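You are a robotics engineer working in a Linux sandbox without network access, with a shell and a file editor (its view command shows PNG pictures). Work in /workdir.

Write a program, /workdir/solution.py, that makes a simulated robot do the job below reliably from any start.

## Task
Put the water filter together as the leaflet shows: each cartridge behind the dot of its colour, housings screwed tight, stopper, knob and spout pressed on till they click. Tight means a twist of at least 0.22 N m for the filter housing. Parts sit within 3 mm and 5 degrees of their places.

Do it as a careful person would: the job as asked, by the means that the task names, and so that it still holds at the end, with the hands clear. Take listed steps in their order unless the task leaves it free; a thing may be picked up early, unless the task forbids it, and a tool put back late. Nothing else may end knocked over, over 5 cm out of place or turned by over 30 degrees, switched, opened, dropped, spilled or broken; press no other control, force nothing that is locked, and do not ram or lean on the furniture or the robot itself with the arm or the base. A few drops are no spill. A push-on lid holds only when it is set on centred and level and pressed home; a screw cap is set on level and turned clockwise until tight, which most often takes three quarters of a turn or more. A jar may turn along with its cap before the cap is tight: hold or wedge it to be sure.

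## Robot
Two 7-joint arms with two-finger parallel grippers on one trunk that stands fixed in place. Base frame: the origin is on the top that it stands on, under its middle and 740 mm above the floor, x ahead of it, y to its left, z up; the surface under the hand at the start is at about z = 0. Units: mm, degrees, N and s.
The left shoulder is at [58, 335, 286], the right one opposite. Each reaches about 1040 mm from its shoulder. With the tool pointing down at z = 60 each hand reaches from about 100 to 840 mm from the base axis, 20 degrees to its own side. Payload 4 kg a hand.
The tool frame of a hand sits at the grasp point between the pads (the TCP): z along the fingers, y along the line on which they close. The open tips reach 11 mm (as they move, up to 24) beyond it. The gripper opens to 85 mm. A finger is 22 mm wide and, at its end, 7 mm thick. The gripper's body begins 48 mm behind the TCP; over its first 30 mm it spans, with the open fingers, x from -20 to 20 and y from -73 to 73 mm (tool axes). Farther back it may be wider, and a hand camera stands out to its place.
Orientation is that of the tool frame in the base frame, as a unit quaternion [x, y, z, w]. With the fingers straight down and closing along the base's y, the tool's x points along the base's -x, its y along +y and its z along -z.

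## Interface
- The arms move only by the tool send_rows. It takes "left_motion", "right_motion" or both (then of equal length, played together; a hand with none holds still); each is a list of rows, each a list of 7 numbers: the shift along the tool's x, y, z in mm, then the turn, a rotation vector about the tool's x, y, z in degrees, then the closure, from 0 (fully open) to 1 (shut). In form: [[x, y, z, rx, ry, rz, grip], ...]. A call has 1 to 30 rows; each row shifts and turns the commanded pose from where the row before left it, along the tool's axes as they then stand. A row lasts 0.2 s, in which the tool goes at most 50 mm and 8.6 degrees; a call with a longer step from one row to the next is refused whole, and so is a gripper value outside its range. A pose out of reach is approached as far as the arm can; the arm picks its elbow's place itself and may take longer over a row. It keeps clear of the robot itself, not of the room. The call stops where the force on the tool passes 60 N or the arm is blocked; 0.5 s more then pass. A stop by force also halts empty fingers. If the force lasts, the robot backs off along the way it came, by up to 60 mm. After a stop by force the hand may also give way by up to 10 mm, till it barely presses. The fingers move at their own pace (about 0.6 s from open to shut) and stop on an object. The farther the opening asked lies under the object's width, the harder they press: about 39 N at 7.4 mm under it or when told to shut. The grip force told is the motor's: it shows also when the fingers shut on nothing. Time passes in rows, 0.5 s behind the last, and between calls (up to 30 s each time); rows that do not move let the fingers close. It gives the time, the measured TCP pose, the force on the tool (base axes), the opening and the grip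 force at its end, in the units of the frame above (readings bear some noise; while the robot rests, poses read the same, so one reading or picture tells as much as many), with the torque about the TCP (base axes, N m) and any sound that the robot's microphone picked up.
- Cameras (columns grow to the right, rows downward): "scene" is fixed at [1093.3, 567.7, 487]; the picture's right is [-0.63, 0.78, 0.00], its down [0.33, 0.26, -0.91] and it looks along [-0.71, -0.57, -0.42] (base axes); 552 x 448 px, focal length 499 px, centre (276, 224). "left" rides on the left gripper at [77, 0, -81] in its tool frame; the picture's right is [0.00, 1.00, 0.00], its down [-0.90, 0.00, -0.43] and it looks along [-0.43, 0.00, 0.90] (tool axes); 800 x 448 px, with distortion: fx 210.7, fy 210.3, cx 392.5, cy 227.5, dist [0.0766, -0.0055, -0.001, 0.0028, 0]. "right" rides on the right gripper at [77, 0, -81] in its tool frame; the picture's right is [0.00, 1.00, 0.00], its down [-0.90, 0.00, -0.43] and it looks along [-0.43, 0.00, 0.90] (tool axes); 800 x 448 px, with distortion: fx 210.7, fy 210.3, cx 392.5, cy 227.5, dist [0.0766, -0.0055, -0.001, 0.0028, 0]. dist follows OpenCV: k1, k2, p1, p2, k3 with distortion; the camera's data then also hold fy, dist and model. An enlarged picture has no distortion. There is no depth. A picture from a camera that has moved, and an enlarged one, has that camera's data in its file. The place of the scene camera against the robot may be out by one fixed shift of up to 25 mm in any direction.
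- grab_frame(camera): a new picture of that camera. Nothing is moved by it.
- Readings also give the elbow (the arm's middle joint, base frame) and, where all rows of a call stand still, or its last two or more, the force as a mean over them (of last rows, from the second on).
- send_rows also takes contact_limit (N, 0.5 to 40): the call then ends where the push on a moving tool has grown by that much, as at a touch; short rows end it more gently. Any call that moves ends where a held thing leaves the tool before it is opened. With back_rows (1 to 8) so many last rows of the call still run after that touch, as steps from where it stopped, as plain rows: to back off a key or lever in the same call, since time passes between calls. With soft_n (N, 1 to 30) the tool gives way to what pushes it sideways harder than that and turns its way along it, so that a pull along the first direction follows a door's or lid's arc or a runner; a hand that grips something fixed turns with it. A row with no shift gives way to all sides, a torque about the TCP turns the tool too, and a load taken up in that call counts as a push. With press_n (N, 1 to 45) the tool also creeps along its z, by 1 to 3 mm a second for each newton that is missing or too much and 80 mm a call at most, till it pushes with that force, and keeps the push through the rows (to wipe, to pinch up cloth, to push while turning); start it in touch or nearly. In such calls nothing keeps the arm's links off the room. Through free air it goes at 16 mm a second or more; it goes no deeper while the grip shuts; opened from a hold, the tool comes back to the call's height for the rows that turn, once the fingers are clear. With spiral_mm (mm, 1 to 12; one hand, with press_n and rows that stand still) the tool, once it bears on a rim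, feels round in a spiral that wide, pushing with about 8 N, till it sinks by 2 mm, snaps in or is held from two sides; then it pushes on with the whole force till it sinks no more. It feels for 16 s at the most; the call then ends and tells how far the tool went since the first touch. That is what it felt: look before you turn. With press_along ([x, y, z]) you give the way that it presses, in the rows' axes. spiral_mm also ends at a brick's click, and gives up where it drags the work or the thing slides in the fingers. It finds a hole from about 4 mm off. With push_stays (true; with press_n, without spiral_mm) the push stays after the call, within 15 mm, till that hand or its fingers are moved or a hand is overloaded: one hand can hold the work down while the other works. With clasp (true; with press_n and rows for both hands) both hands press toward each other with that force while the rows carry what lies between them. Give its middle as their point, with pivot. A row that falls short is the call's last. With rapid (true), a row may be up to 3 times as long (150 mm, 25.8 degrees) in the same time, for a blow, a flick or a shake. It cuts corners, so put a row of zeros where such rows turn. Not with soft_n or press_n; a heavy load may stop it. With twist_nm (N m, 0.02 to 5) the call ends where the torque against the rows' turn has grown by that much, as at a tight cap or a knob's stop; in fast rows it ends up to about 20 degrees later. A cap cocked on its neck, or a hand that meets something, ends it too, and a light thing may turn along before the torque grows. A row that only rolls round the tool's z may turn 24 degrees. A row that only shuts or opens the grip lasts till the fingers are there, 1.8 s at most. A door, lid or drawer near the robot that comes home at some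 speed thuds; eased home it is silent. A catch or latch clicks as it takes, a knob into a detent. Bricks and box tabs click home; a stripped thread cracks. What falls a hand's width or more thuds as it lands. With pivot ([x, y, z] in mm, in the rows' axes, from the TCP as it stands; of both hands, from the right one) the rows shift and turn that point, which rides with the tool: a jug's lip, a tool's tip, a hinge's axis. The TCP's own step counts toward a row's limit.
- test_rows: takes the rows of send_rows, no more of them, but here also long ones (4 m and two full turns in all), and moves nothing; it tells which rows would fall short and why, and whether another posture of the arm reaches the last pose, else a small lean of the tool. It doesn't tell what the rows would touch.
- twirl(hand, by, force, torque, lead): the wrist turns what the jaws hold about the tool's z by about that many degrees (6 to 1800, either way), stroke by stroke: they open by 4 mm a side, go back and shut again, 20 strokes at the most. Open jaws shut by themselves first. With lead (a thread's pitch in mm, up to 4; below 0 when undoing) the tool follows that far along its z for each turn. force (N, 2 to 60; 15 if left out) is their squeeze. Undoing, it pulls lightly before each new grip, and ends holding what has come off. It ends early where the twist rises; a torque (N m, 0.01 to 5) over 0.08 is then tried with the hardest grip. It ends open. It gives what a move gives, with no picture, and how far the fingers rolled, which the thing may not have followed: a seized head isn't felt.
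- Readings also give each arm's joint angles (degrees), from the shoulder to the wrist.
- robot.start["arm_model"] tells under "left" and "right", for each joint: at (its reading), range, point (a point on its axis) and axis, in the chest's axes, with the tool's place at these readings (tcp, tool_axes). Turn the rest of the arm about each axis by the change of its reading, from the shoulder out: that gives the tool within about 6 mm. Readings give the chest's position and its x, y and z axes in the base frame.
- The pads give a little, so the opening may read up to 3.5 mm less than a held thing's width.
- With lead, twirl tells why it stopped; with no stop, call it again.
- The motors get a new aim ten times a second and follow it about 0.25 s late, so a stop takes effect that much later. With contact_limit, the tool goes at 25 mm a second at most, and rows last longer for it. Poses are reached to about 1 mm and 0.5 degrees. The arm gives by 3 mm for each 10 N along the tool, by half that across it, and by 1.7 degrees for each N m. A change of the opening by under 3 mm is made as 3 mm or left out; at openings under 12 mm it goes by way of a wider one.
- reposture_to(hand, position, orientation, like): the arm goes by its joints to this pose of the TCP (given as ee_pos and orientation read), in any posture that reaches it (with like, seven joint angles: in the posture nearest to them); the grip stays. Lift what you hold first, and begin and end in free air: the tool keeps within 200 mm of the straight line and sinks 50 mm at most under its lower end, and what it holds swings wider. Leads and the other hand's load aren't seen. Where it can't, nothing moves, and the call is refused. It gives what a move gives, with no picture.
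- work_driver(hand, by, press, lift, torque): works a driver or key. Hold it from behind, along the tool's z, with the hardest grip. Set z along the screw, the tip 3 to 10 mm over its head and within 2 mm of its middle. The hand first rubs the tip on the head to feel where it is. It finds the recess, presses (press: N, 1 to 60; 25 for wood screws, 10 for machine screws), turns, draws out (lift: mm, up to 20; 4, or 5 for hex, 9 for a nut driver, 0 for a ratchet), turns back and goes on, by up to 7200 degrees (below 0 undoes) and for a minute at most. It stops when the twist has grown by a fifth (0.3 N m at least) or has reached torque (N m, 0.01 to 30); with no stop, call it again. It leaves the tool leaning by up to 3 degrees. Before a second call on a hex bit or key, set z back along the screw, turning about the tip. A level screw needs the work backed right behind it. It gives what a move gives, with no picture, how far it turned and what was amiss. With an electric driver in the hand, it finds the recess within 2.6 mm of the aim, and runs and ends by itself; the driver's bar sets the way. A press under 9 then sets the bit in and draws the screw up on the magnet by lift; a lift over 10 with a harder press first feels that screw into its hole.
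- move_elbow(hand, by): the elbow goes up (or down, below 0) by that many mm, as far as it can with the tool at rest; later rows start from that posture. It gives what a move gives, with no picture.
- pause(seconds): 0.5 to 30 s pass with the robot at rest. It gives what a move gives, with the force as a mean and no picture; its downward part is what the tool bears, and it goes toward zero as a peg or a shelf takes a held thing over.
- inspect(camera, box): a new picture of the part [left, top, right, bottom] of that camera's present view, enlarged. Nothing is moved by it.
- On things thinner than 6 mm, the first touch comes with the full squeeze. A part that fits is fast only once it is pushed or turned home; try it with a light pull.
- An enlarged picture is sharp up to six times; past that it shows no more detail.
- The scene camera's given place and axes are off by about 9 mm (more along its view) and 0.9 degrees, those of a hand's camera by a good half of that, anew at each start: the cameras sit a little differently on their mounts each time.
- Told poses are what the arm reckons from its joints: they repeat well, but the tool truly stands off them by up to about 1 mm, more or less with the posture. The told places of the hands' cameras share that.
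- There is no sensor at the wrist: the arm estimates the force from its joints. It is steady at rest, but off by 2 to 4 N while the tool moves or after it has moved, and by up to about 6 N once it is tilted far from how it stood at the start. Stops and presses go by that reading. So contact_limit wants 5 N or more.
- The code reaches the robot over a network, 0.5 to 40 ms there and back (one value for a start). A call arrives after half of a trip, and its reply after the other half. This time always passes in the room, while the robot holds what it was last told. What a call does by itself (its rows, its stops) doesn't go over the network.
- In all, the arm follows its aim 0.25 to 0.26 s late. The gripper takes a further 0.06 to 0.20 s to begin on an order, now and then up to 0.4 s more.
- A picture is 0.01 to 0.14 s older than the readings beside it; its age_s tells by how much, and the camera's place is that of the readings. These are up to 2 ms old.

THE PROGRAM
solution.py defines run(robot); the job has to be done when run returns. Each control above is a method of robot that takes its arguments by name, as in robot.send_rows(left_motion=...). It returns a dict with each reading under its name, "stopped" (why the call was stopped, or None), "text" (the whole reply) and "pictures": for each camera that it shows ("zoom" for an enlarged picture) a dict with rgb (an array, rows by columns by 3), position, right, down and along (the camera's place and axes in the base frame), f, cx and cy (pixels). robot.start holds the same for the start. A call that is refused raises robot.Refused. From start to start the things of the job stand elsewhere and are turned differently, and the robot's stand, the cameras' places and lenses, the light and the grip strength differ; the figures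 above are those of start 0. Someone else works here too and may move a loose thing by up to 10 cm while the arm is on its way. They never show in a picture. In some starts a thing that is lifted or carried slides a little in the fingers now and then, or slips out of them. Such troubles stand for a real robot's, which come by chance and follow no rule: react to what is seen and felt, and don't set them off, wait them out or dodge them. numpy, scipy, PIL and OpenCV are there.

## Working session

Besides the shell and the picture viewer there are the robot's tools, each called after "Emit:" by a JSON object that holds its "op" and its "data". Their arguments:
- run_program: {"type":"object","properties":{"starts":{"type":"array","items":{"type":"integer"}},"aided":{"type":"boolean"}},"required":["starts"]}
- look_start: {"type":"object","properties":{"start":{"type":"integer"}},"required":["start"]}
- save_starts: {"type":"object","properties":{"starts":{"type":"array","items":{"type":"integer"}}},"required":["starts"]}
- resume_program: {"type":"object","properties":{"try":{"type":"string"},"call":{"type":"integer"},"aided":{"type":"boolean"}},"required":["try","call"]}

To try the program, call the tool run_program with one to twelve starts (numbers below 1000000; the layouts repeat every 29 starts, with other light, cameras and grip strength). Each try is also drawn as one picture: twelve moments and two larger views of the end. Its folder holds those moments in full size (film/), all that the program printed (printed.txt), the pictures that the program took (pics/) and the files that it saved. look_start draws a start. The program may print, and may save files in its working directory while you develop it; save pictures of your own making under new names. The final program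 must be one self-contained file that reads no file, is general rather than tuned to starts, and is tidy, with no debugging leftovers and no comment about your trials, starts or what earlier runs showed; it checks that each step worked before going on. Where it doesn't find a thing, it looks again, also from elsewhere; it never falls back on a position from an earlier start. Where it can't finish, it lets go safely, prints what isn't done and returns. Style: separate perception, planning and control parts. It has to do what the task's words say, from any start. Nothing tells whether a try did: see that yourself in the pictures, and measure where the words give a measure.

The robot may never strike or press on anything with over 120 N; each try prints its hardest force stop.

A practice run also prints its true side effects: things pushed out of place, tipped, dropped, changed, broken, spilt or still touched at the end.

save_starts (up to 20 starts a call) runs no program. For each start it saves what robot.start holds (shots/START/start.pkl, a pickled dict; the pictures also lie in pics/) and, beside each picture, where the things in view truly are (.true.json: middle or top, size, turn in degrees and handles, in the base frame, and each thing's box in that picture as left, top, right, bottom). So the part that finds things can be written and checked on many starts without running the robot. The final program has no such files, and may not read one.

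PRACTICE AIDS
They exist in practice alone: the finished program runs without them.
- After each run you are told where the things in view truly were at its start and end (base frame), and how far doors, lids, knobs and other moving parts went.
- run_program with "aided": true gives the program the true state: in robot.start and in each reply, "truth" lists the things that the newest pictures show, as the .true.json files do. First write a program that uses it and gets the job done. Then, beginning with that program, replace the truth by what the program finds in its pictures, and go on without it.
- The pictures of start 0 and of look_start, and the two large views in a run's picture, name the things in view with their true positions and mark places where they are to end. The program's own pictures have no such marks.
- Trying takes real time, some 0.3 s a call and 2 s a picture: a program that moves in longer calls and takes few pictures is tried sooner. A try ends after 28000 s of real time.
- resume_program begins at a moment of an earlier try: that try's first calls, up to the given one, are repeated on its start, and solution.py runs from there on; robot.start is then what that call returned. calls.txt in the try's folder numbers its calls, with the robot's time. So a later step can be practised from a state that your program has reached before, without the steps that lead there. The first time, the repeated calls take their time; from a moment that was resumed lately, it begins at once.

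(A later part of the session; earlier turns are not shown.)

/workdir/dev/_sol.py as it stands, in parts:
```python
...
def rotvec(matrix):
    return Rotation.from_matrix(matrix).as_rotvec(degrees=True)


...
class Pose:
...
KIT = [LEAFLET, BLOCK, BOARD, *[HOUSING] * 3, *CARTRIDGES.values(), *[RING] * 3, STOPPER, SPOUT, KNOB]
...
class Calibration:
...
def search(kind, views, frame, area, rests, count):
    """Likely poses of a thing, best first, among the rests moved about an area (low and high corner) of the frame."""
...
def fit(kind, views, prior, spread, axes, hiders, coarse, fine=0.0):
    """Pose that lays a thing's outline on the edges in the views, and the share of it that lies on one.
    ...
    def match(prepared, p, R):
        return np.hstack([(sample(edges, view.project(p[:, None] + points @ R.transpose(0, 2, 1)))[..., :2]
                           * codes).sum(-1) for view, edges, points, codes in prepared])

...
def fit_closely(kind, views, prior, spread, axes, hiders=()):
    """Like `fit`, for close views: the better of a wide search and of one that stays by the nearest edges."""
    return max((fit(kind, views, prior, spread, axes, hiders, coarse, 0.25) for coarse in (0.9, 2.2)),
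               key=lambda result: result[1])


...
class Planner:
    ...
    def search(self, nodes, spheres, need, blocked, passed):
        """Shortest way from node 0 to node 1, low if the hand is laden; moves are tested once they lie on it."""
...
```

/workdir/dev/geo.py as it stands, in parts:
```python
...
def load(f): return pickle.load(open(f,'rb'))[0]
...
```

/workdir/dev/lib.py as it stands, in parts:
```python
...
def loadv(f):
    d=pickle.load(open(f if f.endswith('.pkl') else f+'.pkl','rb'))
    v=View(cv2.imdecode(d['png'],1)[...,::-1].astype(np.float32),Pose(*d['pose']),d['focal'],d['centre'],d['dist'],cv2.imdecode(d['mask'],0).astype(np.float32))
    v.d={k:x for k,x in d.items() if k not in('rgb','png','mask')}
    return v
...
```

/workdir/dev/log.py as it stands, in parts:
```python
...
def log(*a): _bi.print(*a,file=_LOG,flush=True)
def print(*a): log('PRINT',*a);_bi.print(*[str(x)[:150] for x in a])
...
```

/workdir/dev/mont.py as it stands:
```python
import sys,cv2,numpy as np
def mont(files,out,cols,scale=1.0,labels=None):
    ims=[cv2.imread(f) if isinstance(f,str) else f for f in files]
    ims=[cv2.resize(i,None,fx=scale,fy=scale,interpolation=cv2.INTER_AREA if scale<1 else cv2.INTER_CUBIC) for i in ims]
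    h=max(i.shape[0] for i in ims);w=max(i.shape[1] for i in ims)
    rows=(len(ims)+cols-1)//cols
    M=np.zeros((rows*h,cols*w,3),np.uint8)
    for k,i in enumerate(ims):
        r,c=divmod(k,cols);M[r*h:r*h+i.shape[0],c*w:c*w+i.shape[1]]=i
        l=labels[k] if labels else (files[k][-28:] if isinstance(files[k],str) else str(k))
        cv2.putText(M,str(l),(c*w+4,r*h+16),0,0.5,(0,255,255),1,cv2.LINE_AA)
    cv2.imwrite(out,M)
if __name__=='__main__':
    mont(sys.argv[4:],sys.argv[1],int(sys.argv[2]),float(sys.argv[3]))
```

```bash
cd /workdir && python3 - <<'E'
import glob,re,collections
C=collections.defaultdict(list);S=[]
for f in sorted(glob.glob('runs/0*/log.txt')):
    cur='';prev=None
    for l in open(f):
        s=l.strip()
        if s.startswith('> advance'): cur=s.split()[2]
        m=re.match(r'#\d+ \d+s send \w (\[.*?\]) F(\[.*?\])',s)
        if m:
            p,F=eval(m[1]),eval(m[2]);n=re.search(r"'press_n': (\d+)",s)
            if 'snap' in s: C[cur].append(int(n[1]) if n else 8)
            if cur=='spout' and n and int(n[1])>=18: S.append((f[5:18],int(n[1]),F[2],round(prev[2]-p[2],1),'snap' in s))
            prev=p
for k,v in C.items(): print(k,sorted(collections.Counter(v).items()))
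print([s for s in S if s[1]>=24])
E
n=$(grep -n "#632 " runs/050_start220/log.txt | head -1 | cut -d: -f1); tail -n +$n runs/050_start220/log.txt | grep -v "< plan none\|> plan\|guesses\|STATE" | sed 's/  */ /g' | cut -c1-150 | tail -32
```

```text
 [(18, 9), (24, 2), (30, 4)]
knob [(18, 6), (24, 25), (30, 24), (37, 12)]
stopper [(18, 26), (24, 15), (30, 20), (37, 3)]
spout [(18, 4), (24, 10), (30, 20), (37, 20)]
[('019_start90/l', 24, 23.5, 0.2, False), ('019_start90/l', 30, 28.3, 1.1, True), ('020_start100/', 24, 23.2, 0.0, False), ('020_start100/', 30, 28.8, 1.1, True), ('020_start109/', 24, 21.2, 0.0, False), ('020_start109/', 30, 27.7, 1.2, True), ('020_start98/l', 24, 22.2, 0.9, True), ('020_start99/l', 24, 24.3, 0.0, False), ('020_start99/l', 30, 28.6, 0.1, False), ('020_start99/l', 37, 34.9, 0.9, True), ('029_start116/', 24, 22.6, 0.0, False), ('029_start116/', 30, 28.3, 0.1, False), ('029_start116/', 37, 34.7, 1.0, True), ('029_start118/', 24, 23.3, 0.1, False), ('029_start118/', 30, 29.0, 0.8, True), ('029_start122/', 24, 25.1, 0.1, False), ('029_start122/', 30, 28.9, 0.8, True), ('029_start123/', 24, 23.6, 0.9, True), ('029_start91/l', 24, 23.6, 0.1, False), ('029_start91/l', 30, 29.4, 0.1, False), ('029_start91/l', 37, 34.7, 0.9, True), ('030_start103/', 24, 25.2, 0.0, False), ('030_start103/', 30, 27.6, 1.1, True), ('031_start124/', 24, 23.5, 0.1, False), ('031_start124/', 30, 27.8, 0.8, True), ('031_start125/', 24, 23.3, 0.1, False), ('031_start125/', 30, 29.5, 0.0, False), ('031_start125/', 37, 33.8, 1.2, True), ('031_start126/', 24, 23.2, 0.2, False), ('031_start126/', 30, 29.2, 0.7, True), ('031_start131/', 24, 21.6, 0.1, False), ('031_start131/', 30, 28.6, 1.1, True), ('031_start133/', 24, 23.3, 0.1, False), ('031_start133/', 30, 28.9, 0.1, False), ('031_start133/',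 37, 34.3, 1.2, True), ('031_start134/', 24, 24.2, 0.2, False), ('031_start134/', 30, 28.9, 0.8, True), ('038_start136/', 24, 24.0, 0.4, False), ('038_start136/', 30, 28.6, 0.7, True), ('038_start137/', 24, 22.9, 0.0, False), ('038_start137/', 30, 29.4, 0.1, False), ('038_start137/', 37, 35.4, 1.0, True), ('038_start139/', 24, 23.8, 0.1, False), ('038_start139/', 30, 27.0, 0.8, True), ('038_start140/', 24, 23.3, 0.0, False), ('038_start140/', 30, 28.6, 0.1, False), ('038_start140/', 37, 35.5, 0.9, True), ('039_start141/', 24, 25.0, 0.0, False), ('039_start141/', 30, 28.7, 0.1, False), ('039_start141/', 37, 34.6, 1.1, True), ('039_start142/', 24, 22.9, 1.0, True), ('039_start143/', 24, 24.8, 0.2, False), ('039_start143/', 30, 28.8, 1.0, True), ('039_start144/', 24, 22.3, 1.0, True), ('040_start147/', 24, 22.8, 0.2, False), ('040_start147/', 30, 30.3, 0.1, False), ('040_start147/', 37, 36.5, 1.0, True), ('041_start154/', 24, 24.0, 0.0, False), ('041_start154/', 30, 29.5, 0.2, False), ('041_start154/', 37, 35.0, 2.8, True), ('043_start159/', 24, 22.8, 0.1, False), ('043_start159/', 30, 29.7, 0.1, False), ('043_start159/', 37, 33.9, 1.1, True), ('043_start160/', 24, 23.5, 0.1, False), ('043_start160/', 30, 29.6, 0.1, False), ('043_start160/', 37, 33.3, 1.0, True), ('043_start161/', 24, 24.9, 0.1, False), ('043_start161/', 30, 27.5, 0.1, False), ('043_start161/', 37, 35.4, 0.8, True), ('044_start200/', 24, 22.0, 1.0, True), ('044_start201/', 24, 23.5, 0.9, True), ('044_start202/', 24, 23.8, 0.0, False), ('044_start202/', 30, 28.0, 1.1, True), ('044_start203/', 24, 22.0, 0.9, True), ('044_start204/', 24, 23.1, -0.1, False), ('044_start204/', 30, 29.5, 0.2, False), ('044_start204/', 37, 35.7, 0.8, True), ('044_start205/', 24, 23.8, 0.1, False), ('044_start205/', 30, 28.2, 0.0,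 False), ('044_start205/', 37, 36.4, 0.2, False), ('044_start205/', 45, 27.1, 10.2, False), ('044_start205/', 24, 23.5, 0.2, False), ('044_start205/', 30, 30.0, 0.1, False), ('044_start205/', 37, 34.4, 0.6, True), ('044_start206/', 24, 23.5, 0.1, False), ('044_start206/', 30, 29.2, 0.0, False), ('044_start206/', 37, 36.3, 1.3, True), ('046_start214/', 24, 23.1, 0.2, False), ('046_start214/', 30, 29.8, 0.9, True), ('046_start215/', 24, 24.4, 0.2, False), ('046_start215/', 30, 28.7, 0.8, True), ('046_start216/', 24, 21.6, 0.2, False), ('046_start216/', 30, 28.9, 1.0, True), ('046_start217/', 24, 24.2, 0.2, False), ('046_start217/', 30, 30.0, 0.1, False), ('046_start217/', 37, 36.7, 0.7, True), ('046_start218/', 24, 23.6, 0.2, False), ('046_start218/', 30, 28.0, 1.1, True), ('047_start212/', 24, 23.6, 0.1, False), ('047_start212/', 30, 28.2, 1.0, True), ('050_start219/', 24, 23.1, 0.2, False), ('050_start219/', 30, 28.6, 0.8, True), ('050_start220/', 24, 24.5, 0.7, False), ('050_start220/', 30, 24.8, 3.5, False), ('050_start220/', 37, 24.6, 9.8, False), ('050_start220/', 45, 24.0, 15.3, False), ('050_start220/', 24, 22.5, 0.3, False), ('050_start220/', 30, 30.2, 0.3, False), ('050_start220/', 37, 36.1, 0.8, True), ('050_start221/', 24, 23.7, 0.1, False), ('050_start221/', 30, 29.3, 0.1, False), ('050_start221/', 37, 35.8, 1.0, True), ('050_start222/', 24, 21.8, 1.1, True), ('050_start223/', 24, 24.8, -0.2, False), ('050_start223/', 30, 28.5, 0.1, False), ('050_start223/', 37, 34.6, 1.1, True), ('050_start224/', 24, 23.4, 1.0, True), ('050_start225/', 24, 22.9, 0.9, True)]
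 #650 1351s send l [303.7, 2.0, 163.8] F[0.2, -1.3, -1.4] w10.1 
 < lift True cpu 0
 > carry
 #651 1352s repo l [303.9, 2.1, 163.6] F[-1.0, -1.9, -0.1] w10.1 [53, 23, 0, 106, 0, 51, -98] 
 #652 1353s send l [303.5, 1.7, 162.4] F[-1.0, -1.5, 1.1] w10.1 
 > lower
 fit127 spout v1 q0.64 d[-0. 0.4 -1.2] r[ 0. -0. -0.] 
 fit128 spout v1 q0.64 d[ 0. 0.4 -1.4] r[ 0. -0. -0.] 
 #654 1354s send l [303.6, 2.0, 165.2] F[-0.8, 0.0, 1.0] w10.1 
 #655 1355s send l [304.1, 1.3, 154.1] F[-2.6, -0.8, 0.7] w10.1 {'contact_limit': 8.0} 
 #656 1356s send l [303.4, 3.1, 140.3] F[-1.0, -2.5, 0.6] w10.1 {'contact_limit': 8.0} 
 #657 1359s send l [303.9, 1.4, 123.0] F[-1.1, -1.4, 2.6] w10.1 {'contact_limit': 8.0} stopped in row 11 (left hand): TOUCH 
 > press_home
 #658 1360s send l [303.8, 1.1, 122.6] F[-2.4, 2.1, 16.7] w10.1 {'press_n': 18, 'soft_n': 3} 
 #659 1362s send l [304.0, 1.1, 122.3] F[-2.9, 1.8, 22.5] w10.1 {'press_n': 24, 'soft_n': 3} 
 #660 1363s send l [304.1, 0.8, 122.0] F[-3.4, 1.6, 30.2] w10.1 {'press_n': 30, 'soft_n': 3} 
 #661 1364s send l [303.8, 1.9, 121.2] F[-3.9, 2.6, 36.1] w10.1 {'press_n': 37, 'soft_n': 3} {'heard': 'snap'} 
 < press_home True cpu 0
 > let_go
 #662 1366s send l [303.7, 2.2, 121.2] F[-0.4, -1.7, 1.0] w18.7 
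 #663 1367s send l [302.1, 4.5, 116.2] F[0.0, -1.6, 1.6] w18.7 
 #664 1368s send l [303.0, 2.5, 191.2] F[-0.2, -1.4, 0.6] w18.7 
 > sits_home spout spout
 fit129 spout v1 q0.70 d[ 0.1 -0.2 0.3] r[-0.2 0.2 -0.2] 
 < sits_home True cpu 0
> audit
> put_away
 > back_off
 #666 1371s repo l [433.3, 141.8, 508.8] F[-1.0, -1.2, 0.7] w18.7 [27, -2, 0, 77, 0, 80, -97] 
 #667 1373s repo l [252.1, 328.7, 753.0] F[-1.2, -0.5, 2.1] w18.7 [0, -25, 0, 50, 0, 105, -97] 
PRINT The filter is put together.
END cpu 255
```

```bash
cd /workdir && cat > dev/t64.py <<'E'
"""first in-hand picture of each lowering: gain of the free fit over the slide-only one, and how the lowering went"""
import sys,os,re;sys.path.insert(0,'dev')
from lib import *
K={k.name:k for k in KIT};part=int(sys.argv[1]);out=[]
for d in [d for d in sorted(glob.glob('runs/0*')) if d>'runs/036' and os.path.exists(d+'/log.txt')][part::2]:
    L=open(d+'/log.txt').read()
    for m in re.finditer(r'> lower\n\s+fit(\d+) (.*?) v1 q(\S+) d\[(.*?)\].*\n\s+fit\d+ .*? v1 q(\S+) d\[(.*?)\]',L):
        if m[2]=='ring': continue
        rest=L[m.end():];rest=rest[:re.search(r'\n\s*(> |PRINT|$)',rest).start()]
        try: v=loadv(f'{d}/fit{m[1]}')
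        except Exception: continue
        k=K[v.d['kind']];pr=Pose(*v.d['prior']);ax=v.d['axes'];q=max(float(m[3]),float(m[5]))
        p,qf=fit_closely(k,[v],pr,[2.5,.3,4,.4,3,.5],ax)
        out.append((d[5:],m[1],k.name,q,qf,((p.p-pr.p)@ax).round(1).tolist(),round((rotvec(p.R@pr.R.T)@ax)[1],1),'press_n' in rest,'spiral' in rest))
pickle.dump(out,open(f'dev/o/t64_{part}.pkl','wb'))
E
export OMP_NUM_THREADS=1; (timeout 560 python3 dev/t64.py 0 & timeout 560 python3 dev/t64.py 1 & wait); python3 - <<'E'
import pickle,numpy as np
R=sum((pickle.load(open(f'/workdir/dev/o/t64_{i}.pkl','rb')) for i in (0,1)),[])
print(len(R))
for k in sorted({r[2] for r in R}):
    g=np.array([r[4]-r[3] for r in R if r[2]==k]);print(k,len(g),np.percentile(g,[50,90,97,100]).round(2))
for r in sorted(R,key=lambda r:r[3]-r[4]):
    if r[4]-r[3]>0.05: print(r[0],r[1],r[2],'%.2f %.2f'%r[3:5],*r[5:])
E
```

```text
419
black cartridge 36 [0.03 0.19 0.32 0.33]
housing 163 [0.04 0.21 0.33 0.7 ]
knob 45 [0.01 0.07 0.22 0.43]
orange cartridge 37 [0.03 0.28 0.67 0.69]
spout 54 [0.06 0.13 0.29 0.35]
stopper 49 [0.02 0.09 0.19 0.27]
white cartridge 35 [0.06 0.19 0.31 0.47]
047_start212 004 housing 0.09 0.79 [-23.5, -0.1, 2.0] 3.1 False False
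046_start217 047 orange cartridge 0.22 0.91 [-3.1, -0.6, 0.7] 3.6 True True
046_start212 047 orange cartridge 0.22 0.91 [-4.0, 0.1, 0.5] 1.3 False False
046_start216 072 housing 0.29 0.77 [-3.2, -0.1, 2.8] 0.1 False False
046_start213 057 white cartridge 0.32 0.79 [-3.0, 0.1, 1.3] 0.5 False False
041_start153 031 knob 0.43 0.86 [3.4, 0.1, 0.0] -11.5 True True
050_start223 046 orange cartridge 0.32 0.74 [1.3, -0.0, -5.3] 0.7 True True
044_start205 085 housing 0.35 0.72 [2.3, -0.7, -0.1] -1.9 False False
041_start153 117 spout 0.23 0.58 [-2.2, 1.3, 1.6] 0.8 False False
039_start142 055 housing 0.42 0.76 [1.5, 1.7, -0.2] -0.2 True False
044_start200 055 housing 0.38 0.72 [1.5, -0.5, -0.8] 0.2 True True
043_start159 103 housing 0.39 0.72 [-2.0, 0.5, -1.4] 0.2 False False
050_start221 055 housing 0.39 0.72 [0.5, 1.7, -0.1] 0.3 False False
046_start212 040 black cartridge 0.41 0.74 [0.1, 0.5, -4.0] 1.4 False False
050_start220 040 black cartridge 0.54 0.87 [2.5, -0.7, 0.3] -1.4 False False
040_start145 041 white cartridge 0.53 0.84 [0.8, -0.1, -0.4] -0.5 False False
046_start217 100 housing 0.18 0.48 [12.0, -0.7, -3.9] -4.8 False False
044_start206 082 housing 0.56 0.86 [3.8, -0.5, 0.4] -0.3 False False
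040_start147 089 orange cartridge 0.55 0.85 [2.6, 0.3, 0.8] -1.1 False False
041_start153 122 spout 0.36 0.65 [3.6, -0.4, -0.7] -4.5 False False
046_start213 102 spout 0.37 0.66 [-8.3, 0.7, 0.4] 3.0 False False
037_start131 021 housing 0.36 0.65 [-2.0, 0.2, 1.1] 0.3 False False
041_start153 026 knob 0.42 0.70 [-1.6, 1.1, 2.7] 1.7 False False
050_start224 069 black cartridge 0.49 0.77 [2.0, -0.7, -0.1] -1.2 False False
040_start147 121 housing 0.51 0.79 [-1.6, 0.7, 2.1] 0.3 False False
041_start153 073 orange cartridge 0.56 0.83 [-3.7, 0.5, 1.8] 1.4 True False
043_start161 069 stopper 0.46 0.73 [-6.3, 1.0, -0.2] 10.5 True True
040_start147 132 spout 0.43 0.69 [2.8, -1.2, -1.0] -2.8 False False
044_start205 065 housing 0.47 0.73 [-1.9, 0.4, -4.8] 1.2 False False
039_start141 046 orange cartridge 0.59 0.84 [0.6, 0.7, -0.0] 0.0 False False
038_start135 040 black cartridge 0.54 0.79 [2.9, 0.1, -0.8] -1.1 False False
044_start205 080 housing 0.53 0.78 [-2.7, -0.0, 1.3] 0.9 False False
050_start223 085 housing 0.48 0.72 [-0.8, 0.4, 0.6] 0.0 False False
039_start144 072 housing 0.50 0.74 [-0.5, 0.4, 0.4] -0.4 False False
043_start159 094 white cartridge 0.51 0.74 [2.4, -0.5, 2.1] -4.1 False False
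040_start147 126 housing 0.50 0.71 [1.3, 0.2, -6.5] -0.2 False False
050_start220 034 white cartridge 0.62 0.83 [1.9, -0.5, -0.7] -1.0 False False
044_start202 072 housing 0.48 0.69 [-1.2, 0.1, 0.8] 0.1 False False
050_start221 070 housing 0.52 0.72 [0.7, -1.1, -0.1] -0.1 False False
043_start160 096 housing 0.59 0.78 [-2.4, 0.3, 2.2] 0.6 False False
041_start153 049 stopper 0.49 0.68 [-2.3, 0.2, -0.2] 0.5 True True
043_start159 042 stopper 0.54 0.72 [-0.7, 0.6, 3.3] -1.6 False False
046_start215 067 housing 0.48 0.65 [0.7, 1.0, 0.4] -0.3 False False
044_start206 077 housing 0.45 0.62 [-0.4, -0.4, 0.3] 0.8 False False
044_start206 061 housing 0.38 0.55 [4.0, -0.1, -14.9] -4.1 True True
046_start218 072 housing 0.58 0.75 [-1.0, -0.7, 0.8] 0.2 False False
038_start137 034 white cartridge 0.60 0.76 [-1.0, 1.0, 0.3] 0.3 False False
039_start144 066 housing 0.54 0.70 [0.3, 0.3, 0.8] -0.3 False False
039_start141 067 housing 0.54 0.70 [-1.5, 0.5, 0.3] 1.5 False False
050_start220 111 spout 0.53 0.68 [-3.0, -0.1, 2.6] 5.6 True True
040_start145 062 housing 0.52 0.67 [-0.5, -0.3, 0.3] 0.2 False False
043_start160 085 housing 0.51 0.66 [-0.5, 0.2, 0.8] -0.1 False False
050_start220 089 housing 0.66 0.81 [-2.2, 0.1, 1.4] 2.7 False False
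039_start143 040 black cartridge 0.60 0.74 [0.7, -0.3, -0.5] -0.6 False False
044_start203 078 housing 0.60 0.74 [-1.7, -0.1, -0.1] 0.5 False False
044_start205 101 spout 0.44 0.58 [1.3, 0.1, 1.2] -2.9 False False
050_start221 046 orange cartridge 0.72 0.86 [-3.8, 0.7, 1.2] 2.0 False False
050_start224 063 white cartridge 0.66 0.80 [-1.0, 0.4, 0.7] 0.4 False False
044_start202 034 white cartridge 0.57 0.71 [-0.6, -0.9, 0.3] 0.2 False False
044_start200 073 housing 0.61 0.75 [-0.4, 0.2, 1.4] -0.2 False False
044_start201 076 housing 0.50 0.63 [-0.9, -0.4, 0.6] -0.2 False False
046_start217 127 housing 0.72 0.85 [2.5, 0.0, -1.2] -1.9 False False
049_start215 013 housing 0.56 0.69 [1.1, 0.5, 0.1] -0.4 False False
044_start203 067 housing 0.64 0.77 [0.0, 0.0, -0.5] -0.6 False False
039_start143 073 spout 0.48 0.60 [-0.0, 0.1, 1.3] -0.5 False False
046_start214 046 orange cartridge 0.79 0.91 [-3.8, -0.1, 1.0] 2.7 False False
044_start202 061 housing 0.62 0.74 [-2.6, -1.1, 0.4] 1.5 False False
050_start223 090 housing 0.59 0.71 [-0.6, -0.6, -0.2] 0.5 False False
046_start213 038 black cartridge 0.67 0.79 [1.0, 0.4, -0.3] -0.9 False False
039_start144 034 white cartridge 0.53 0.65 [0.0, -0.3, -0.2] -0.2 False False
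050_start219 061 housing 0.53 0.65 [-0.5, -0.3, -0.2] 0.1 False False
050_start224 106 housing 0.49 0.61 [1.0, -0.7, -0.6] -0.1 False False
043_start161 148 housing 0.51 0.63 [0.8, 0.7, -0.2] 0.1 False False
044_start200 067 housing 0.49 0.61 [1.3, -0.2, 0.0] -0.3 True False
038_start140 072 housing 0.62 0.74 [0.7, -1.0, 0.3] -0.0 True False
046_start214 082 spout 0.52 0.63 [2.8, 0.4, 1.1] 2.4 True True
038_start136 034 white cartridge 0.74 0.85 [-3.9, 1.0, 1.0] 2.5 False False
043_start161 004 stopper 0.26 0.37 [3.5, 0.2, -0.4] 1.4 False False
050_start219 083 spout 0.57 0.68 [0.2, 0.2, 1.0] -0.6 False False
044_start203 083 housing 0.61 0.72 [-1.2, -0.3, -0.5] 0.3 False False
038_start135 067 housing 0.65 0.76 [1.8, -0.4, 0.4] -1.1 False False
038_start135 061 housing 0.54 0.65 [-0.9, -0.6, -0.6] 0.5 False False
043_start161 161 spout 0.62 0.73 [1.4, 0.2, 1.5] -1.2 False False
040_start145 047 black cartridge 0.66 0.77 [0.6, -0.3, -0.2] -0.6 False False
046_start215 034 white cartridge 0.71 0.82 [-3.6, 0.0, 0.8] 2.1 False False
046_start212 081 housing 0.58 0.69 [-0.6, 0.6, 0.1] 0.0 False False
050_start222 072 housing 0.50 0.60 [0.8, -0.7, -0.6] -0.3 False False
041_start155 021 knob 0.57 0.67 [-1.0, 0.7, 0.4] -0.7 True False
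046_start217 138 spout 0.60 0.70 [2.5, -0.2, -1.9] -2.4 False False
044_start204 098 housing 0.61 0.71 [0.3, -0.1, -0.9] 0.1 False False
041_start155 069 housing 0.58 0.68 [0.4, -0.8, 0.4] -0.0 False False
043_start161 056 knob 0.63 0.73 [0.2, 0.4, 0.8] -1.6 True False
046_start217 093 housing 0.35 0.45 [1.0, -1.0, -1.3] 0.3 False False
040_start147 115 housing 0.53 0.63 [-1.1, -0.2, 0.5] 0.4 False False
050_start220 094 housing 0.06 0.16 [-8.2, -0.0, 8.1] 0.6 False False
041_start154 111 spout 0.52 0.62 [0.1, 0.2, 1.2] -0.3 False False
038_start136 071 housing 0.60 0.70 [-1.0, -0.2, 0.2] 0.3 False False
046_start215 055 housing 0.59 0.69 [0.6, -0.8, -0.4] -0.4 False False
043_start161 166 spout 0.56 0.66 [-1.2, -0.1, 1.4] 3.0 False False
039_start142 081 spout 0.60 0.70 [2.8, -0.0, -1.3] -2.7 False False
050_start222 046 orange cartridge 0.70 0.79 [-0.2, -0.5, -0.8] 0.4 False False
044_start200 034 white cartridge 0.72 0.81 [-4.1, 0.3, 0.8] 2.5 False False
043_start158 006 stopper 0.26 0.35 [3.1, -0.0, -0.5] 0.9 False False
050_start224 075 orange cartridge 0.73 0.82 [0.8, 0.1, -0.3] -0.6 False False
040_start147 101 white cartridge 0.69 0.78 [-0.8, -0.1, 1.5] 1.0 False False
041_start155 038 stopper 0.65 0.74 [-0.8, 0.2, 1.2] 1.3 False False
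043_start161 171 spout 0.59 0.68 [1.4, -0.3, -0.5] -2.0 False False
040_start147 019 knob 0.65 0.73 [0.3, 0.1, -0.1] -1.5 True False
050_start224 090 housing 0.65 0.73 [1.7, 0.1, 0.9] -1.2 False False
046_start218 083 spout 0.64 0.72 [1.5, 0.0, 7.7] -2.3 False False
046_start216 034 white cartridge 0.68 0.76 [-0.4, -0.7, -0.1] 0.4 False False
043_start160 055 white cartridge 0.71 0.79 [0.5, -0.8, -0.2] -0.2 False False
044_start203 089 spout 0.64 0.72 [1.7, 0.1, -1.2] -2.5 False False
050_start222 055 housing 0.61 0.69 [0.9, 0.9, -1.2] -0.1 False False
044_start200 040 black cartridge 0.69 0.77 [-0.3, -0.2, 0.2] 0.2 False False
039_start144 061 housing 0.47 0.55 [0.8, 0.1, 1.5] 0.1 False False
046_start215 073 spout 0.39 0.47 [-0.8, -0.1, -3.0] -0.5 False False
043_start160 101 housing 0.58 0.66 [-0.6, -0.1, -0.1] 0.1 False False
050_start222 040 black cartridge 0.66 0.74 [1.9, 0.2, -1.0] -1.0 False False
050_start225 040 black cartridge 0.71 0.78 [2.3, 0.3, -0.4] -1.0 False False
050_start221 087 spout 0.63 0.70 [2.1, 0.5, -0.5] -2.7 False False
047_start212 010 housing 0.62 0.69 [0.3, -0.3, -0.3] 0.1 False False
043_start161 116 orange cartridge 0.85 0.92 [-3.6, -0.2, 1.3] 2.2 False False
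039_start144 055 housing 0.64 0.71 [-0.9, 0.9, -0.4] 0.3 False False
046_start217 087 housing 0.64 0.71 [0.6, -0.2, -1.5] 0.1 False False
050_start222 061 housing 0.57 0.64 [0.2, 0.7, -0.6] 0.5 False False
046_start216 046 orange cartridge 0.78 0.85 [0.6, -0.8, -0.1] -0.5 False False
046_start213 108 spout 0.65 0.72 [1.7, 0.2, -2.5] -2.3 False False
050_start225 070 housing 0.54 0.61 [-1.6, -0.1, 0.9] 0.6 False False
039_start142 064 housing 0.58 0.65 [0.7, 0.5, -0.6] 0.2 False False
044_start205 044 white cartridge 0.73 0.80 [-2.9, 0.1, 0.7] 1.7 False False
043_start160 145 spout 0.65 0.72 [2.0, 0.2, -1.7] -2.1 False False
038_start140 078 housing 0.58 0.65 [0.7, -0.2, -0.4] -0.1 False False
039_start144 083 spout 0.64 0.71 [2.2, 0.7, -1.7] -1.7 False False
050_start224 084 housing 0.61 0.68 [-0.6, 1.2, -0.4] 0.4 False False
039_start142 040 black cartridge 0.73 0.80 [-2.4, 0.9, 0.7] 1.6 False False
039_start142 034 white cartridge 0.78 0.85 [-3.0, 0.7, 0.5] 2.0 False False
044_start204 078 white cartridge 0.73 0.79 [-0.6, 0.0, 0.0] 0.3 False False
037_start131 004 housing 0.68 0.74 [-1.9, 0.5, -0.1] 0.7 False False
039_start141 061 housing 0.63 0.69 [-0.5, 0.1, -0.2] -0.1 False False
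044_start201 064 housing 0.57 0.63 [6.5, -0.5, -0.7] -3.1 False False
044_start206 040 black cartridge 0.77 0.83 [1.6, -0.2, -0.1] -0.9 False False
038_start137 061 housing 0.70 0.76 [-1.0, 0.1, 2.0] -0.0 False False
044_start202 046 orange cartridge 0.75 0.81 [-0.4, -0.5, -0.5] -0.0 False False
038_start139 078 spout 0.66 0.72 [1.1, 0.1, -0.8] -2.4 False False
044_start206 093 spout 0.61 0.67 [1.4, 0.4, -1.5] -1.7 False False
044_start205 050 black cartridge 0.68 0.74 [-2.6, 0.7, 0.3] 1.5 False False
044_start205 091 spout 0.59 0.65 [-2.7, -0.2, -3.6] 0.7 True False
039_start141 090 spout 0.65 0.71 [1.7, 0.4, -1.1] -2.1 False False
050_start224 039 knob 0.82 0.88 [-0.6, 0.6, -0.8] 1.6 False False
046_start213 073 housing 0.69 0.75 [-0.6, -0.0, 0.1] 0.1 False False
050_start220 046 orange cartridge 0.78 0.84 [1.5, -0.6, -0.1] -0.9 False False
044_start205 106 spout 0.61 0.67 [1.5, 0.1, -1.0] -2.5 False False
038_start137 088 spout 0.64 0.70 [2.0, 0.5, -1.8] -2.2 False False
050_start223 010 stopper 0.54 0.60 [-1.0, 0.6, 0.1] 2.4 False False
050_start225 046 orange cartridge 0.72 0.78 [1.4, 0.2, 0.2] -0.7 False False
046_start213 079 housing 0.14 0.20 [-2.0, 0.0, 3.3] 1.3 False False
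050_start223 034 white cartridge 0.73 0.79 [1.1, -0.9, 0.2] -0.4 False False
038_start135 072 housing 0.59 0.65 [-0.2, -1.0, 0.2] 0.1 False False
038_start137 077 housing 0.72 0.78 [-1.7, 0.2, 0.2] 0.7 False False
039_start143 078 spout 0.57 0.62 [0.9, -0.1, -1.3] -2.2 False False
041_start156 151 stopper 0.64 0.69 [2.4, -0.2, -0.0] 0.9 False False
050_start220 101 housing 0.68 0.73 [0.4, -0.8, 0.4] 0.1 False False
050_start222 034 white cartridge 0.65 0.70 [0.1, -0.3, 0.0] -0.2 False False
043_start159 123 housing 0.64 0.69 [-0.1, 0.4, -0.0] 0.3 False False
046_start217 082 housing 0.58 0.63 [-4.2, -0.1, 0.3] 2.2 False False
046_start218 066 housing 0.66 0.71 [-0.1, 0.4, -0.0] -0.3 False False
043_start161 104 white cartridge 0.76 0.81 [0.7, 0.7, 0.0] -0.3 False False
```

```bash
cd /workdir && cat src/[0-9]*.py > solution.py && python3 - <<'E'
import ast,re,collections
src=open('solution.py').read();T=ast.parse(src)
names=collections.Counter(re.findall(r'[A-Za-z_]\w*',src))
defs=[n.name for n in ast.walk(T) if isinstance(n,(ast.FunctionDef,ast.ClassDef))]
defs+=[t.id for n in T.body if isinstance(n,ast.Assign) for x in n.targets for t in ast.walk(x) if isinstance(t,ast.Name)]
defs+=[(a.asname or a.name) for n in T.body if isinstance(n,(ast.Import,ast.ImportFrom)) for a in n.names]
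print('used once:',[d for d in defs if names[d]<2])
print('long:',sum(len(l)>120 for l in src.split('\n')),'lines',src.count('\n'))
print([l.strip() for l in src.split('\n') if re.search(r'\b(trial|start \d|truth|earlier run|debug|TODO|open\(|pickle|imwrite)',l,re.I)])
E
md5sum solution.py; cat src/10_models.py src/21_base.py; n=$(grep -n "has slid to the fingertips" runs/050_start223/log.txt | head -1 | cut -d: -f1); sed -n "$((n-10)),$((n+16))p" runs/050_start223/log.txt | sed 's/  */ /g' | cut -c1-150
```

```text
used once: ['__matmul__']
long: 0 lines 2381
[]
7d4f0bcc03c96b47afb54bf0fab07731  solution.py

# ======================================================================
# Shapes of the kit and of the gripper
# ======================================================================

# The filter's base, in its own frame: origin on the table under its middle,
# x toward the spout's end, y toward the wall.
DECK = 30.0
BASE_HALF = np.array([165.0, 65.0])
BOSSES = np.array([[-115.0, 15.0], [-25.0, 15.0], [65.0, 15.0]])
DOTS = BOSSES - [0.0, 58.0]
DRAIN_HOLE = np.array([-70.0, -43.0])
SPOUT_HOLE = np.array([135.0, 28.0])
TAP_STEM = np.array([135.0, -36.0])
MARKS = [(dot, 10.2) for dot in DOTS] + [(DRAIN_HOLE, 9.2), (SPOUT_HOLE, 9.2)]
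BOSS_RADIUS, BOSS_TOP, SPIGOT_TOP, STEM_TOP = 21.5, 44.0, 60.0, 41.0
BACK_WALL, SIDE_WALL = 385.0, -630.0

FULL_OPENING = 85.0


def room_solids(base):
    """Table, walls, the robot's mast and the filter's base."""
    solids = [Solid(Pose([0, 0, -500]), (3000, 3000, 500)),
              Solid(base @ Pose([0, BACK_WALL + 500, 0]), (3000, 500, 3000)),
              Solid(base @ Pose([SIDE_WALL - 500, 0, 0]), (500, 3000, 3000)),
              rod([0, 0, 0], [0, 0, 70], 49), Solid(Pose([-22, 0, 80]), (105, 30, 20)),
              rod([-92, 0, 60], [-92, 0, 125], 42), rod([0, 0, 90], [-240, 0, 1090], 26),
              Solid(base.raised(DECK / 2), (*BASE_HALF, DECK / 2)),
              Solid(base.raised(3), (BASE_HALF[0] + 24, 12, 3)),
              rod(base.apply([*TAP_STEM, DECK]), base.apply([*TAP_STEM, STEM_TOP]), 3.5)]
    for boss in BOSSES:
        foot = base.apply([*boss, DECK])
        solids += [rod(foot, base.apply([*boss, BOSS_TOP]), BOSS_RADIUS),
                   rod(foot, base.apply([*boss, SPIGOT_TOP]), 5)]
    return solids


def fingertip(opening):
    """How far the fingertips reach beyond the TCP at an opening."""
    return np.sqrt(57.1 ** 2 - (opening / 2 - 4.9) ** 2) - 32.0


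def hand_spheres(opening):
    """The gripper with its camera as rows of x, y, z, radius in the tool frame."""
    tip, y = fingertip(opening), opening / 2
    knuckle = np.array([0, 59, -63 - 24 * opening / FULL_OPENING])
    elbow = np.array([0, y + 21, tip - 52])
    finger = [[x, y + 3.6, tip - z, 3.6] for x in (-7.5, 0, 7.5) for z in (3.6, 10)]
    finger += [[x, y + 3.6, tip - z, 3.6] for x in (-7.5, 7.5) for z in (17, 24, 31)]
    finger += [[x, y + 9, tip - z, radius] for x in (-3.5, 3.5) for z, radius in ((10, 4), (17, 4.5), (26, 6))]
    finger += [[x, y + 12, tip - 40, 11] for x in (-4, 4)]
    finger += [[*elbow, 13], [*(elbow + knuckle) / 2, 13], [*knuckle, 14], [0, 18, -69, 21]]
    body = [[0, 0, -100, 39], [0, 0, -135, 41], [82, 0, -90, 23], [55, 0, -118, 17],
            [52, 22, -162, 28], [52, -22, -162, 28], [0, 0, -175, 48]]
    finger = np.array(finger, float)
    return np.vstack([finger, finger * [1, -1, 1, 1], body])


# ======================================================================
# Perception: the filter's base and the cameras' true places
# ======================================================================

def base_template(step):
    """The base from above in grey: white deck, dark surround, bosses and marks."""
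    x, y = np.meshgrid(np.arange(-184, 184.1, step), np.arange(-84, 84.1, step))
    image = np.where((abs(x) < BASE_HALF[0]) & (abs(y) < BASE_HALF[1]), 220.0, 70.0)
    for (cx, cy), radius in [(boss, 23) for boss in BOSSES] + MARKS:
        image[np.hypot(x - cx, y - cy) < radius] = 120 if radius != MARKS[0][1] else 140
    return cv2.GaussianBlur(image.astype(np.float32), (0, 0), 0.7)


def match_base(view, around, reach, yaws, step):
    """Best match of the base near a pose, as (score, pose)."""
    template, grey = base_template(step), view.rgb.min(2)
    half = np.array([184, 84]) + reach
    best = (-1.0, None)
    for yaw in yaws:
        frame = around @ flat_pose(0, 0, yaw)
        scores = cv2.matchTemplate(view.plan(frame.raised(DECK), half, step, grey), template,
                                   cv2.TM_CCOEFF_NORMED)
        _, score, _, place = cv2.minMaxLoc(scores)
        if score > best[0]:
            best = (score, frame @ flat_pose(*(np.array(place) * step - reach), 0))
    return best


def find_base(views):
    """Rough pose of the base from wide views, or None."""
    score, pose = max((match_base(view, flat_pose(420, 0, 0), 320, range(0, 360, 5), 4) for view in views),
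                      key=lambda match: match[0])
    return pose if score > 0.7 else None


def measure_mark(view, centre, radius):
    """Pixel of the middle of a round mark on the deck, or None."""
    spokes, grey = circle(1, 60), view.rgb[..., 1:].sum(2)
    for reach in (4.5, 2.5, 1.5):
        radii = radius + np.arange(-reach, reach, 0.1)
        points = centre + spokes[:, None] * radii[:, None]
        if not view.sees(points).all():
            return None
        rise = gaussian_filter1d(sample(grey, view.project(points)), 3, axis=1, order=1, mode="nearest")
        rim = spokes[:, :2] * radii[rise.argmax(1), None]
        fit = least_squares(lambda c: np.linalg.norm(rim - c[:2], axis=1) - c[2], [0, 0, radius],
                            loss="cauchy", f_scale=0.25)
        centre = centre + [*fit.x[:2], 0]
    if np.median(abs(fit.fun)) > 0.25 or abs(fit.x[2] - radius) > 0.8:
        return None
    return view.project(centre)


def sight_marks(view, base, search):
    """The base's round marks that a view shows, as rows of their place on the base and their pixel."""
    score, seen = match_base(view, base, 30, np.arange(-4, 4.1, 1), 2) if search else (1, base)
    marks = [(np.array([*mark, DECK + 0.3]), radius) for mark, radius in MARKS if score > 0.55]
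    found = [(mark, measure_mark(view, seen.apply(mark), radius)) for mark, radius in marks]
    return np.array([[*mark, *pixel] for mark, pixel in found if pixel is not None]).reshape(-1, 5)


def adjust(shots, base, calibrations, search):
    """Pose of the base and calibrations that fit its marks in the shots, and how many marks each hand has seen."""
    views = [calibrations[shot.hand].view(shot) for shot in shots]
    sightings = [sight_marks(view, base, search) for view in views]

    def unpack(x):
        return flat_pose(*x[:4]), {hand: replace(calibrations[hand], errors=errors)
                                   for hand, errors in zip(HANDS, x[4:].reshape(2, -1))}

    def misfit(x):
        pose, guesses = unpack(x)
        gaps = [(view.project(pose.apply(marks[:, :3]), guesses[shot.hand].camera(shot)) - marks[:, 3:]).ravel()
                * view.pixel_size(base.p) for shot, view, marks in zip(shots, views, sightings)]
        return np.r_[np.arcsinh(np.concatenate(gaps) / 0.25), x[3] / 0.15, x[4:] / np.tile(USUAL_ERRORS, 2)]

    start = np.r_[base.p[:2], heading(base.R[:, 0]), 0, *(calibrations[hand].errors for hand in HANDS)]
    solved = least_squares(misfit, start, x_scale=np.r_[5, 5, 1, 0.2, USUAL_ERRORS, USUAL_ERRORS], max_nfev=40)
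    seen = {hand: sum(len(marks) for shot, marks in zip(shots, sightings) if shot.hand == hand) for hand in HANDS}
    return *unpack(solved.x), seen


def colours_at(views, points):
    """The colours that the views show at points, as rows."""
    return np.vstack([sample(view.rgb, view.project(points))[view.sees(points)] for view in views])


def white_balance(views, base):
    """Colour gains that make the deck neutral."""
    deck = np.array([[x, y, DECK] for x in range(-150, 151, 10) for y in (-59, -22, 52, 58)])
    colours = colours_at(views, base.apply(deck)) + 1
    return 1 / np.median(colours / colours.mean(1, keepdims=True), 0)


def read_dots(views, base):
    """The colour of the dot before each boss."""
    tones = np.array([np.median(colours_at(views, base.apply(circle(4, 8) + [*dot, DECK])), 0) for dot in DOTS])
    paints = {"white": [1, 1, 1], "black": [0.15, 0.15, 0.15], "orange": [1, 0.55, 0.15]}
    return min(permutations(paints), key=lambda names: np.abs(tones / tones.max() - [paints[n] for n in names]).sum())
 #416 797s send r [250.5, 22.4, 28.4] F[1.4, -1.5, 1.8] w50.8 
 #417 798s send r [250.5, 22.4, 28.4] F[1.4, -1.6, 1.1] w50.8 
 > lift
 #418 800s send r [250.0, 22.6, 42.4] F[2.1, -1.8, -2.0] w50.8 {'contact_limit': 8.0} 
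 #419 801s send r [250.4, 22.1, 67.8] F[0.9, -1.9, -1.5] w50.8 
 < lift True cpu 0
 > carry
 #420 804s repo r [191.6, -104.9, 122.9] F[0.6, -1.5, -2.6] w43.2 [36, 49, 20, 113, -39, 85, -145] 
 #421 812s repo r [190.6, -104.7, 121.8] F[0.3, -4.6, -1.3] w43.2 [36, 49, 20, 113, -39, 85, -1] 
 #422 814s send r [190.7, -104.6, 122.0] F[0.3, -4.5, -1.2] w43.2 
PRINT housing behind the orange dot: the housing has slid to the fingertips
> put_away
 #423 816s send r [191.0, -105.2, 153.0] F[0.4, -2.0, -3.2] w43.2 {'contact_limit': 15} 
 > carry
 #424 824s repo r [190.9, -105.5, 152.7] F[0.9, -2.6, 0.2] w43.2 [34, 44, 18, 113, -37, 87, -145] 
 #425 827s repo r [250.7, 22.8, 107.8] F[2.7, -3.8, 0.3] w43.2 [86, 46, 21, 88, 4, 74, -145] 
 #426 828s send r [240.6, 61.4, 107.4] F[2.9, -3.2, -0.2] w43.2 
 #427 833s send r [242.3, 63.0, 76.7] F[2.8, -3.3, 11.8] w16.9 {'contact_limit': 8.0} stopped in row 23 (right hand): TOUCH 
 > let_go
 #428 835s send r [241.6, 63.8, 78.1] F[1.5, -3.0, -0.8] w61.6 
 #429 836s send r [239.4, 66.8, 80.4] F[0.8, -2.4, -1.5] w61.6 
 #430 838s send r [232.9, 98.0, 138.1] F[1.1, -2.9, 0.1] w61.6 
 > back_off
 #431 841s send r [223.9, 133.8, 198.2] F[1.3, -3.4, -1.5] w61.6 {'contact_limit': 20} 
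STATE 431
> advance housing behind the orange dot
 > seek housing
```

```bash
cd /workdir && md5sum solution.py && cat src/[0-9]*.py | md5sum && wc -l solution.py && ls runs | tail -5
```

```text
7d4f0bcc03c96b47afb54bf0fab07731  solution.py
7d4f0bcc03c96b47afb54bf0fab07731  -
2381 solution.py
050_start221
050_start222
050_start223
050_start224
050_start225
```

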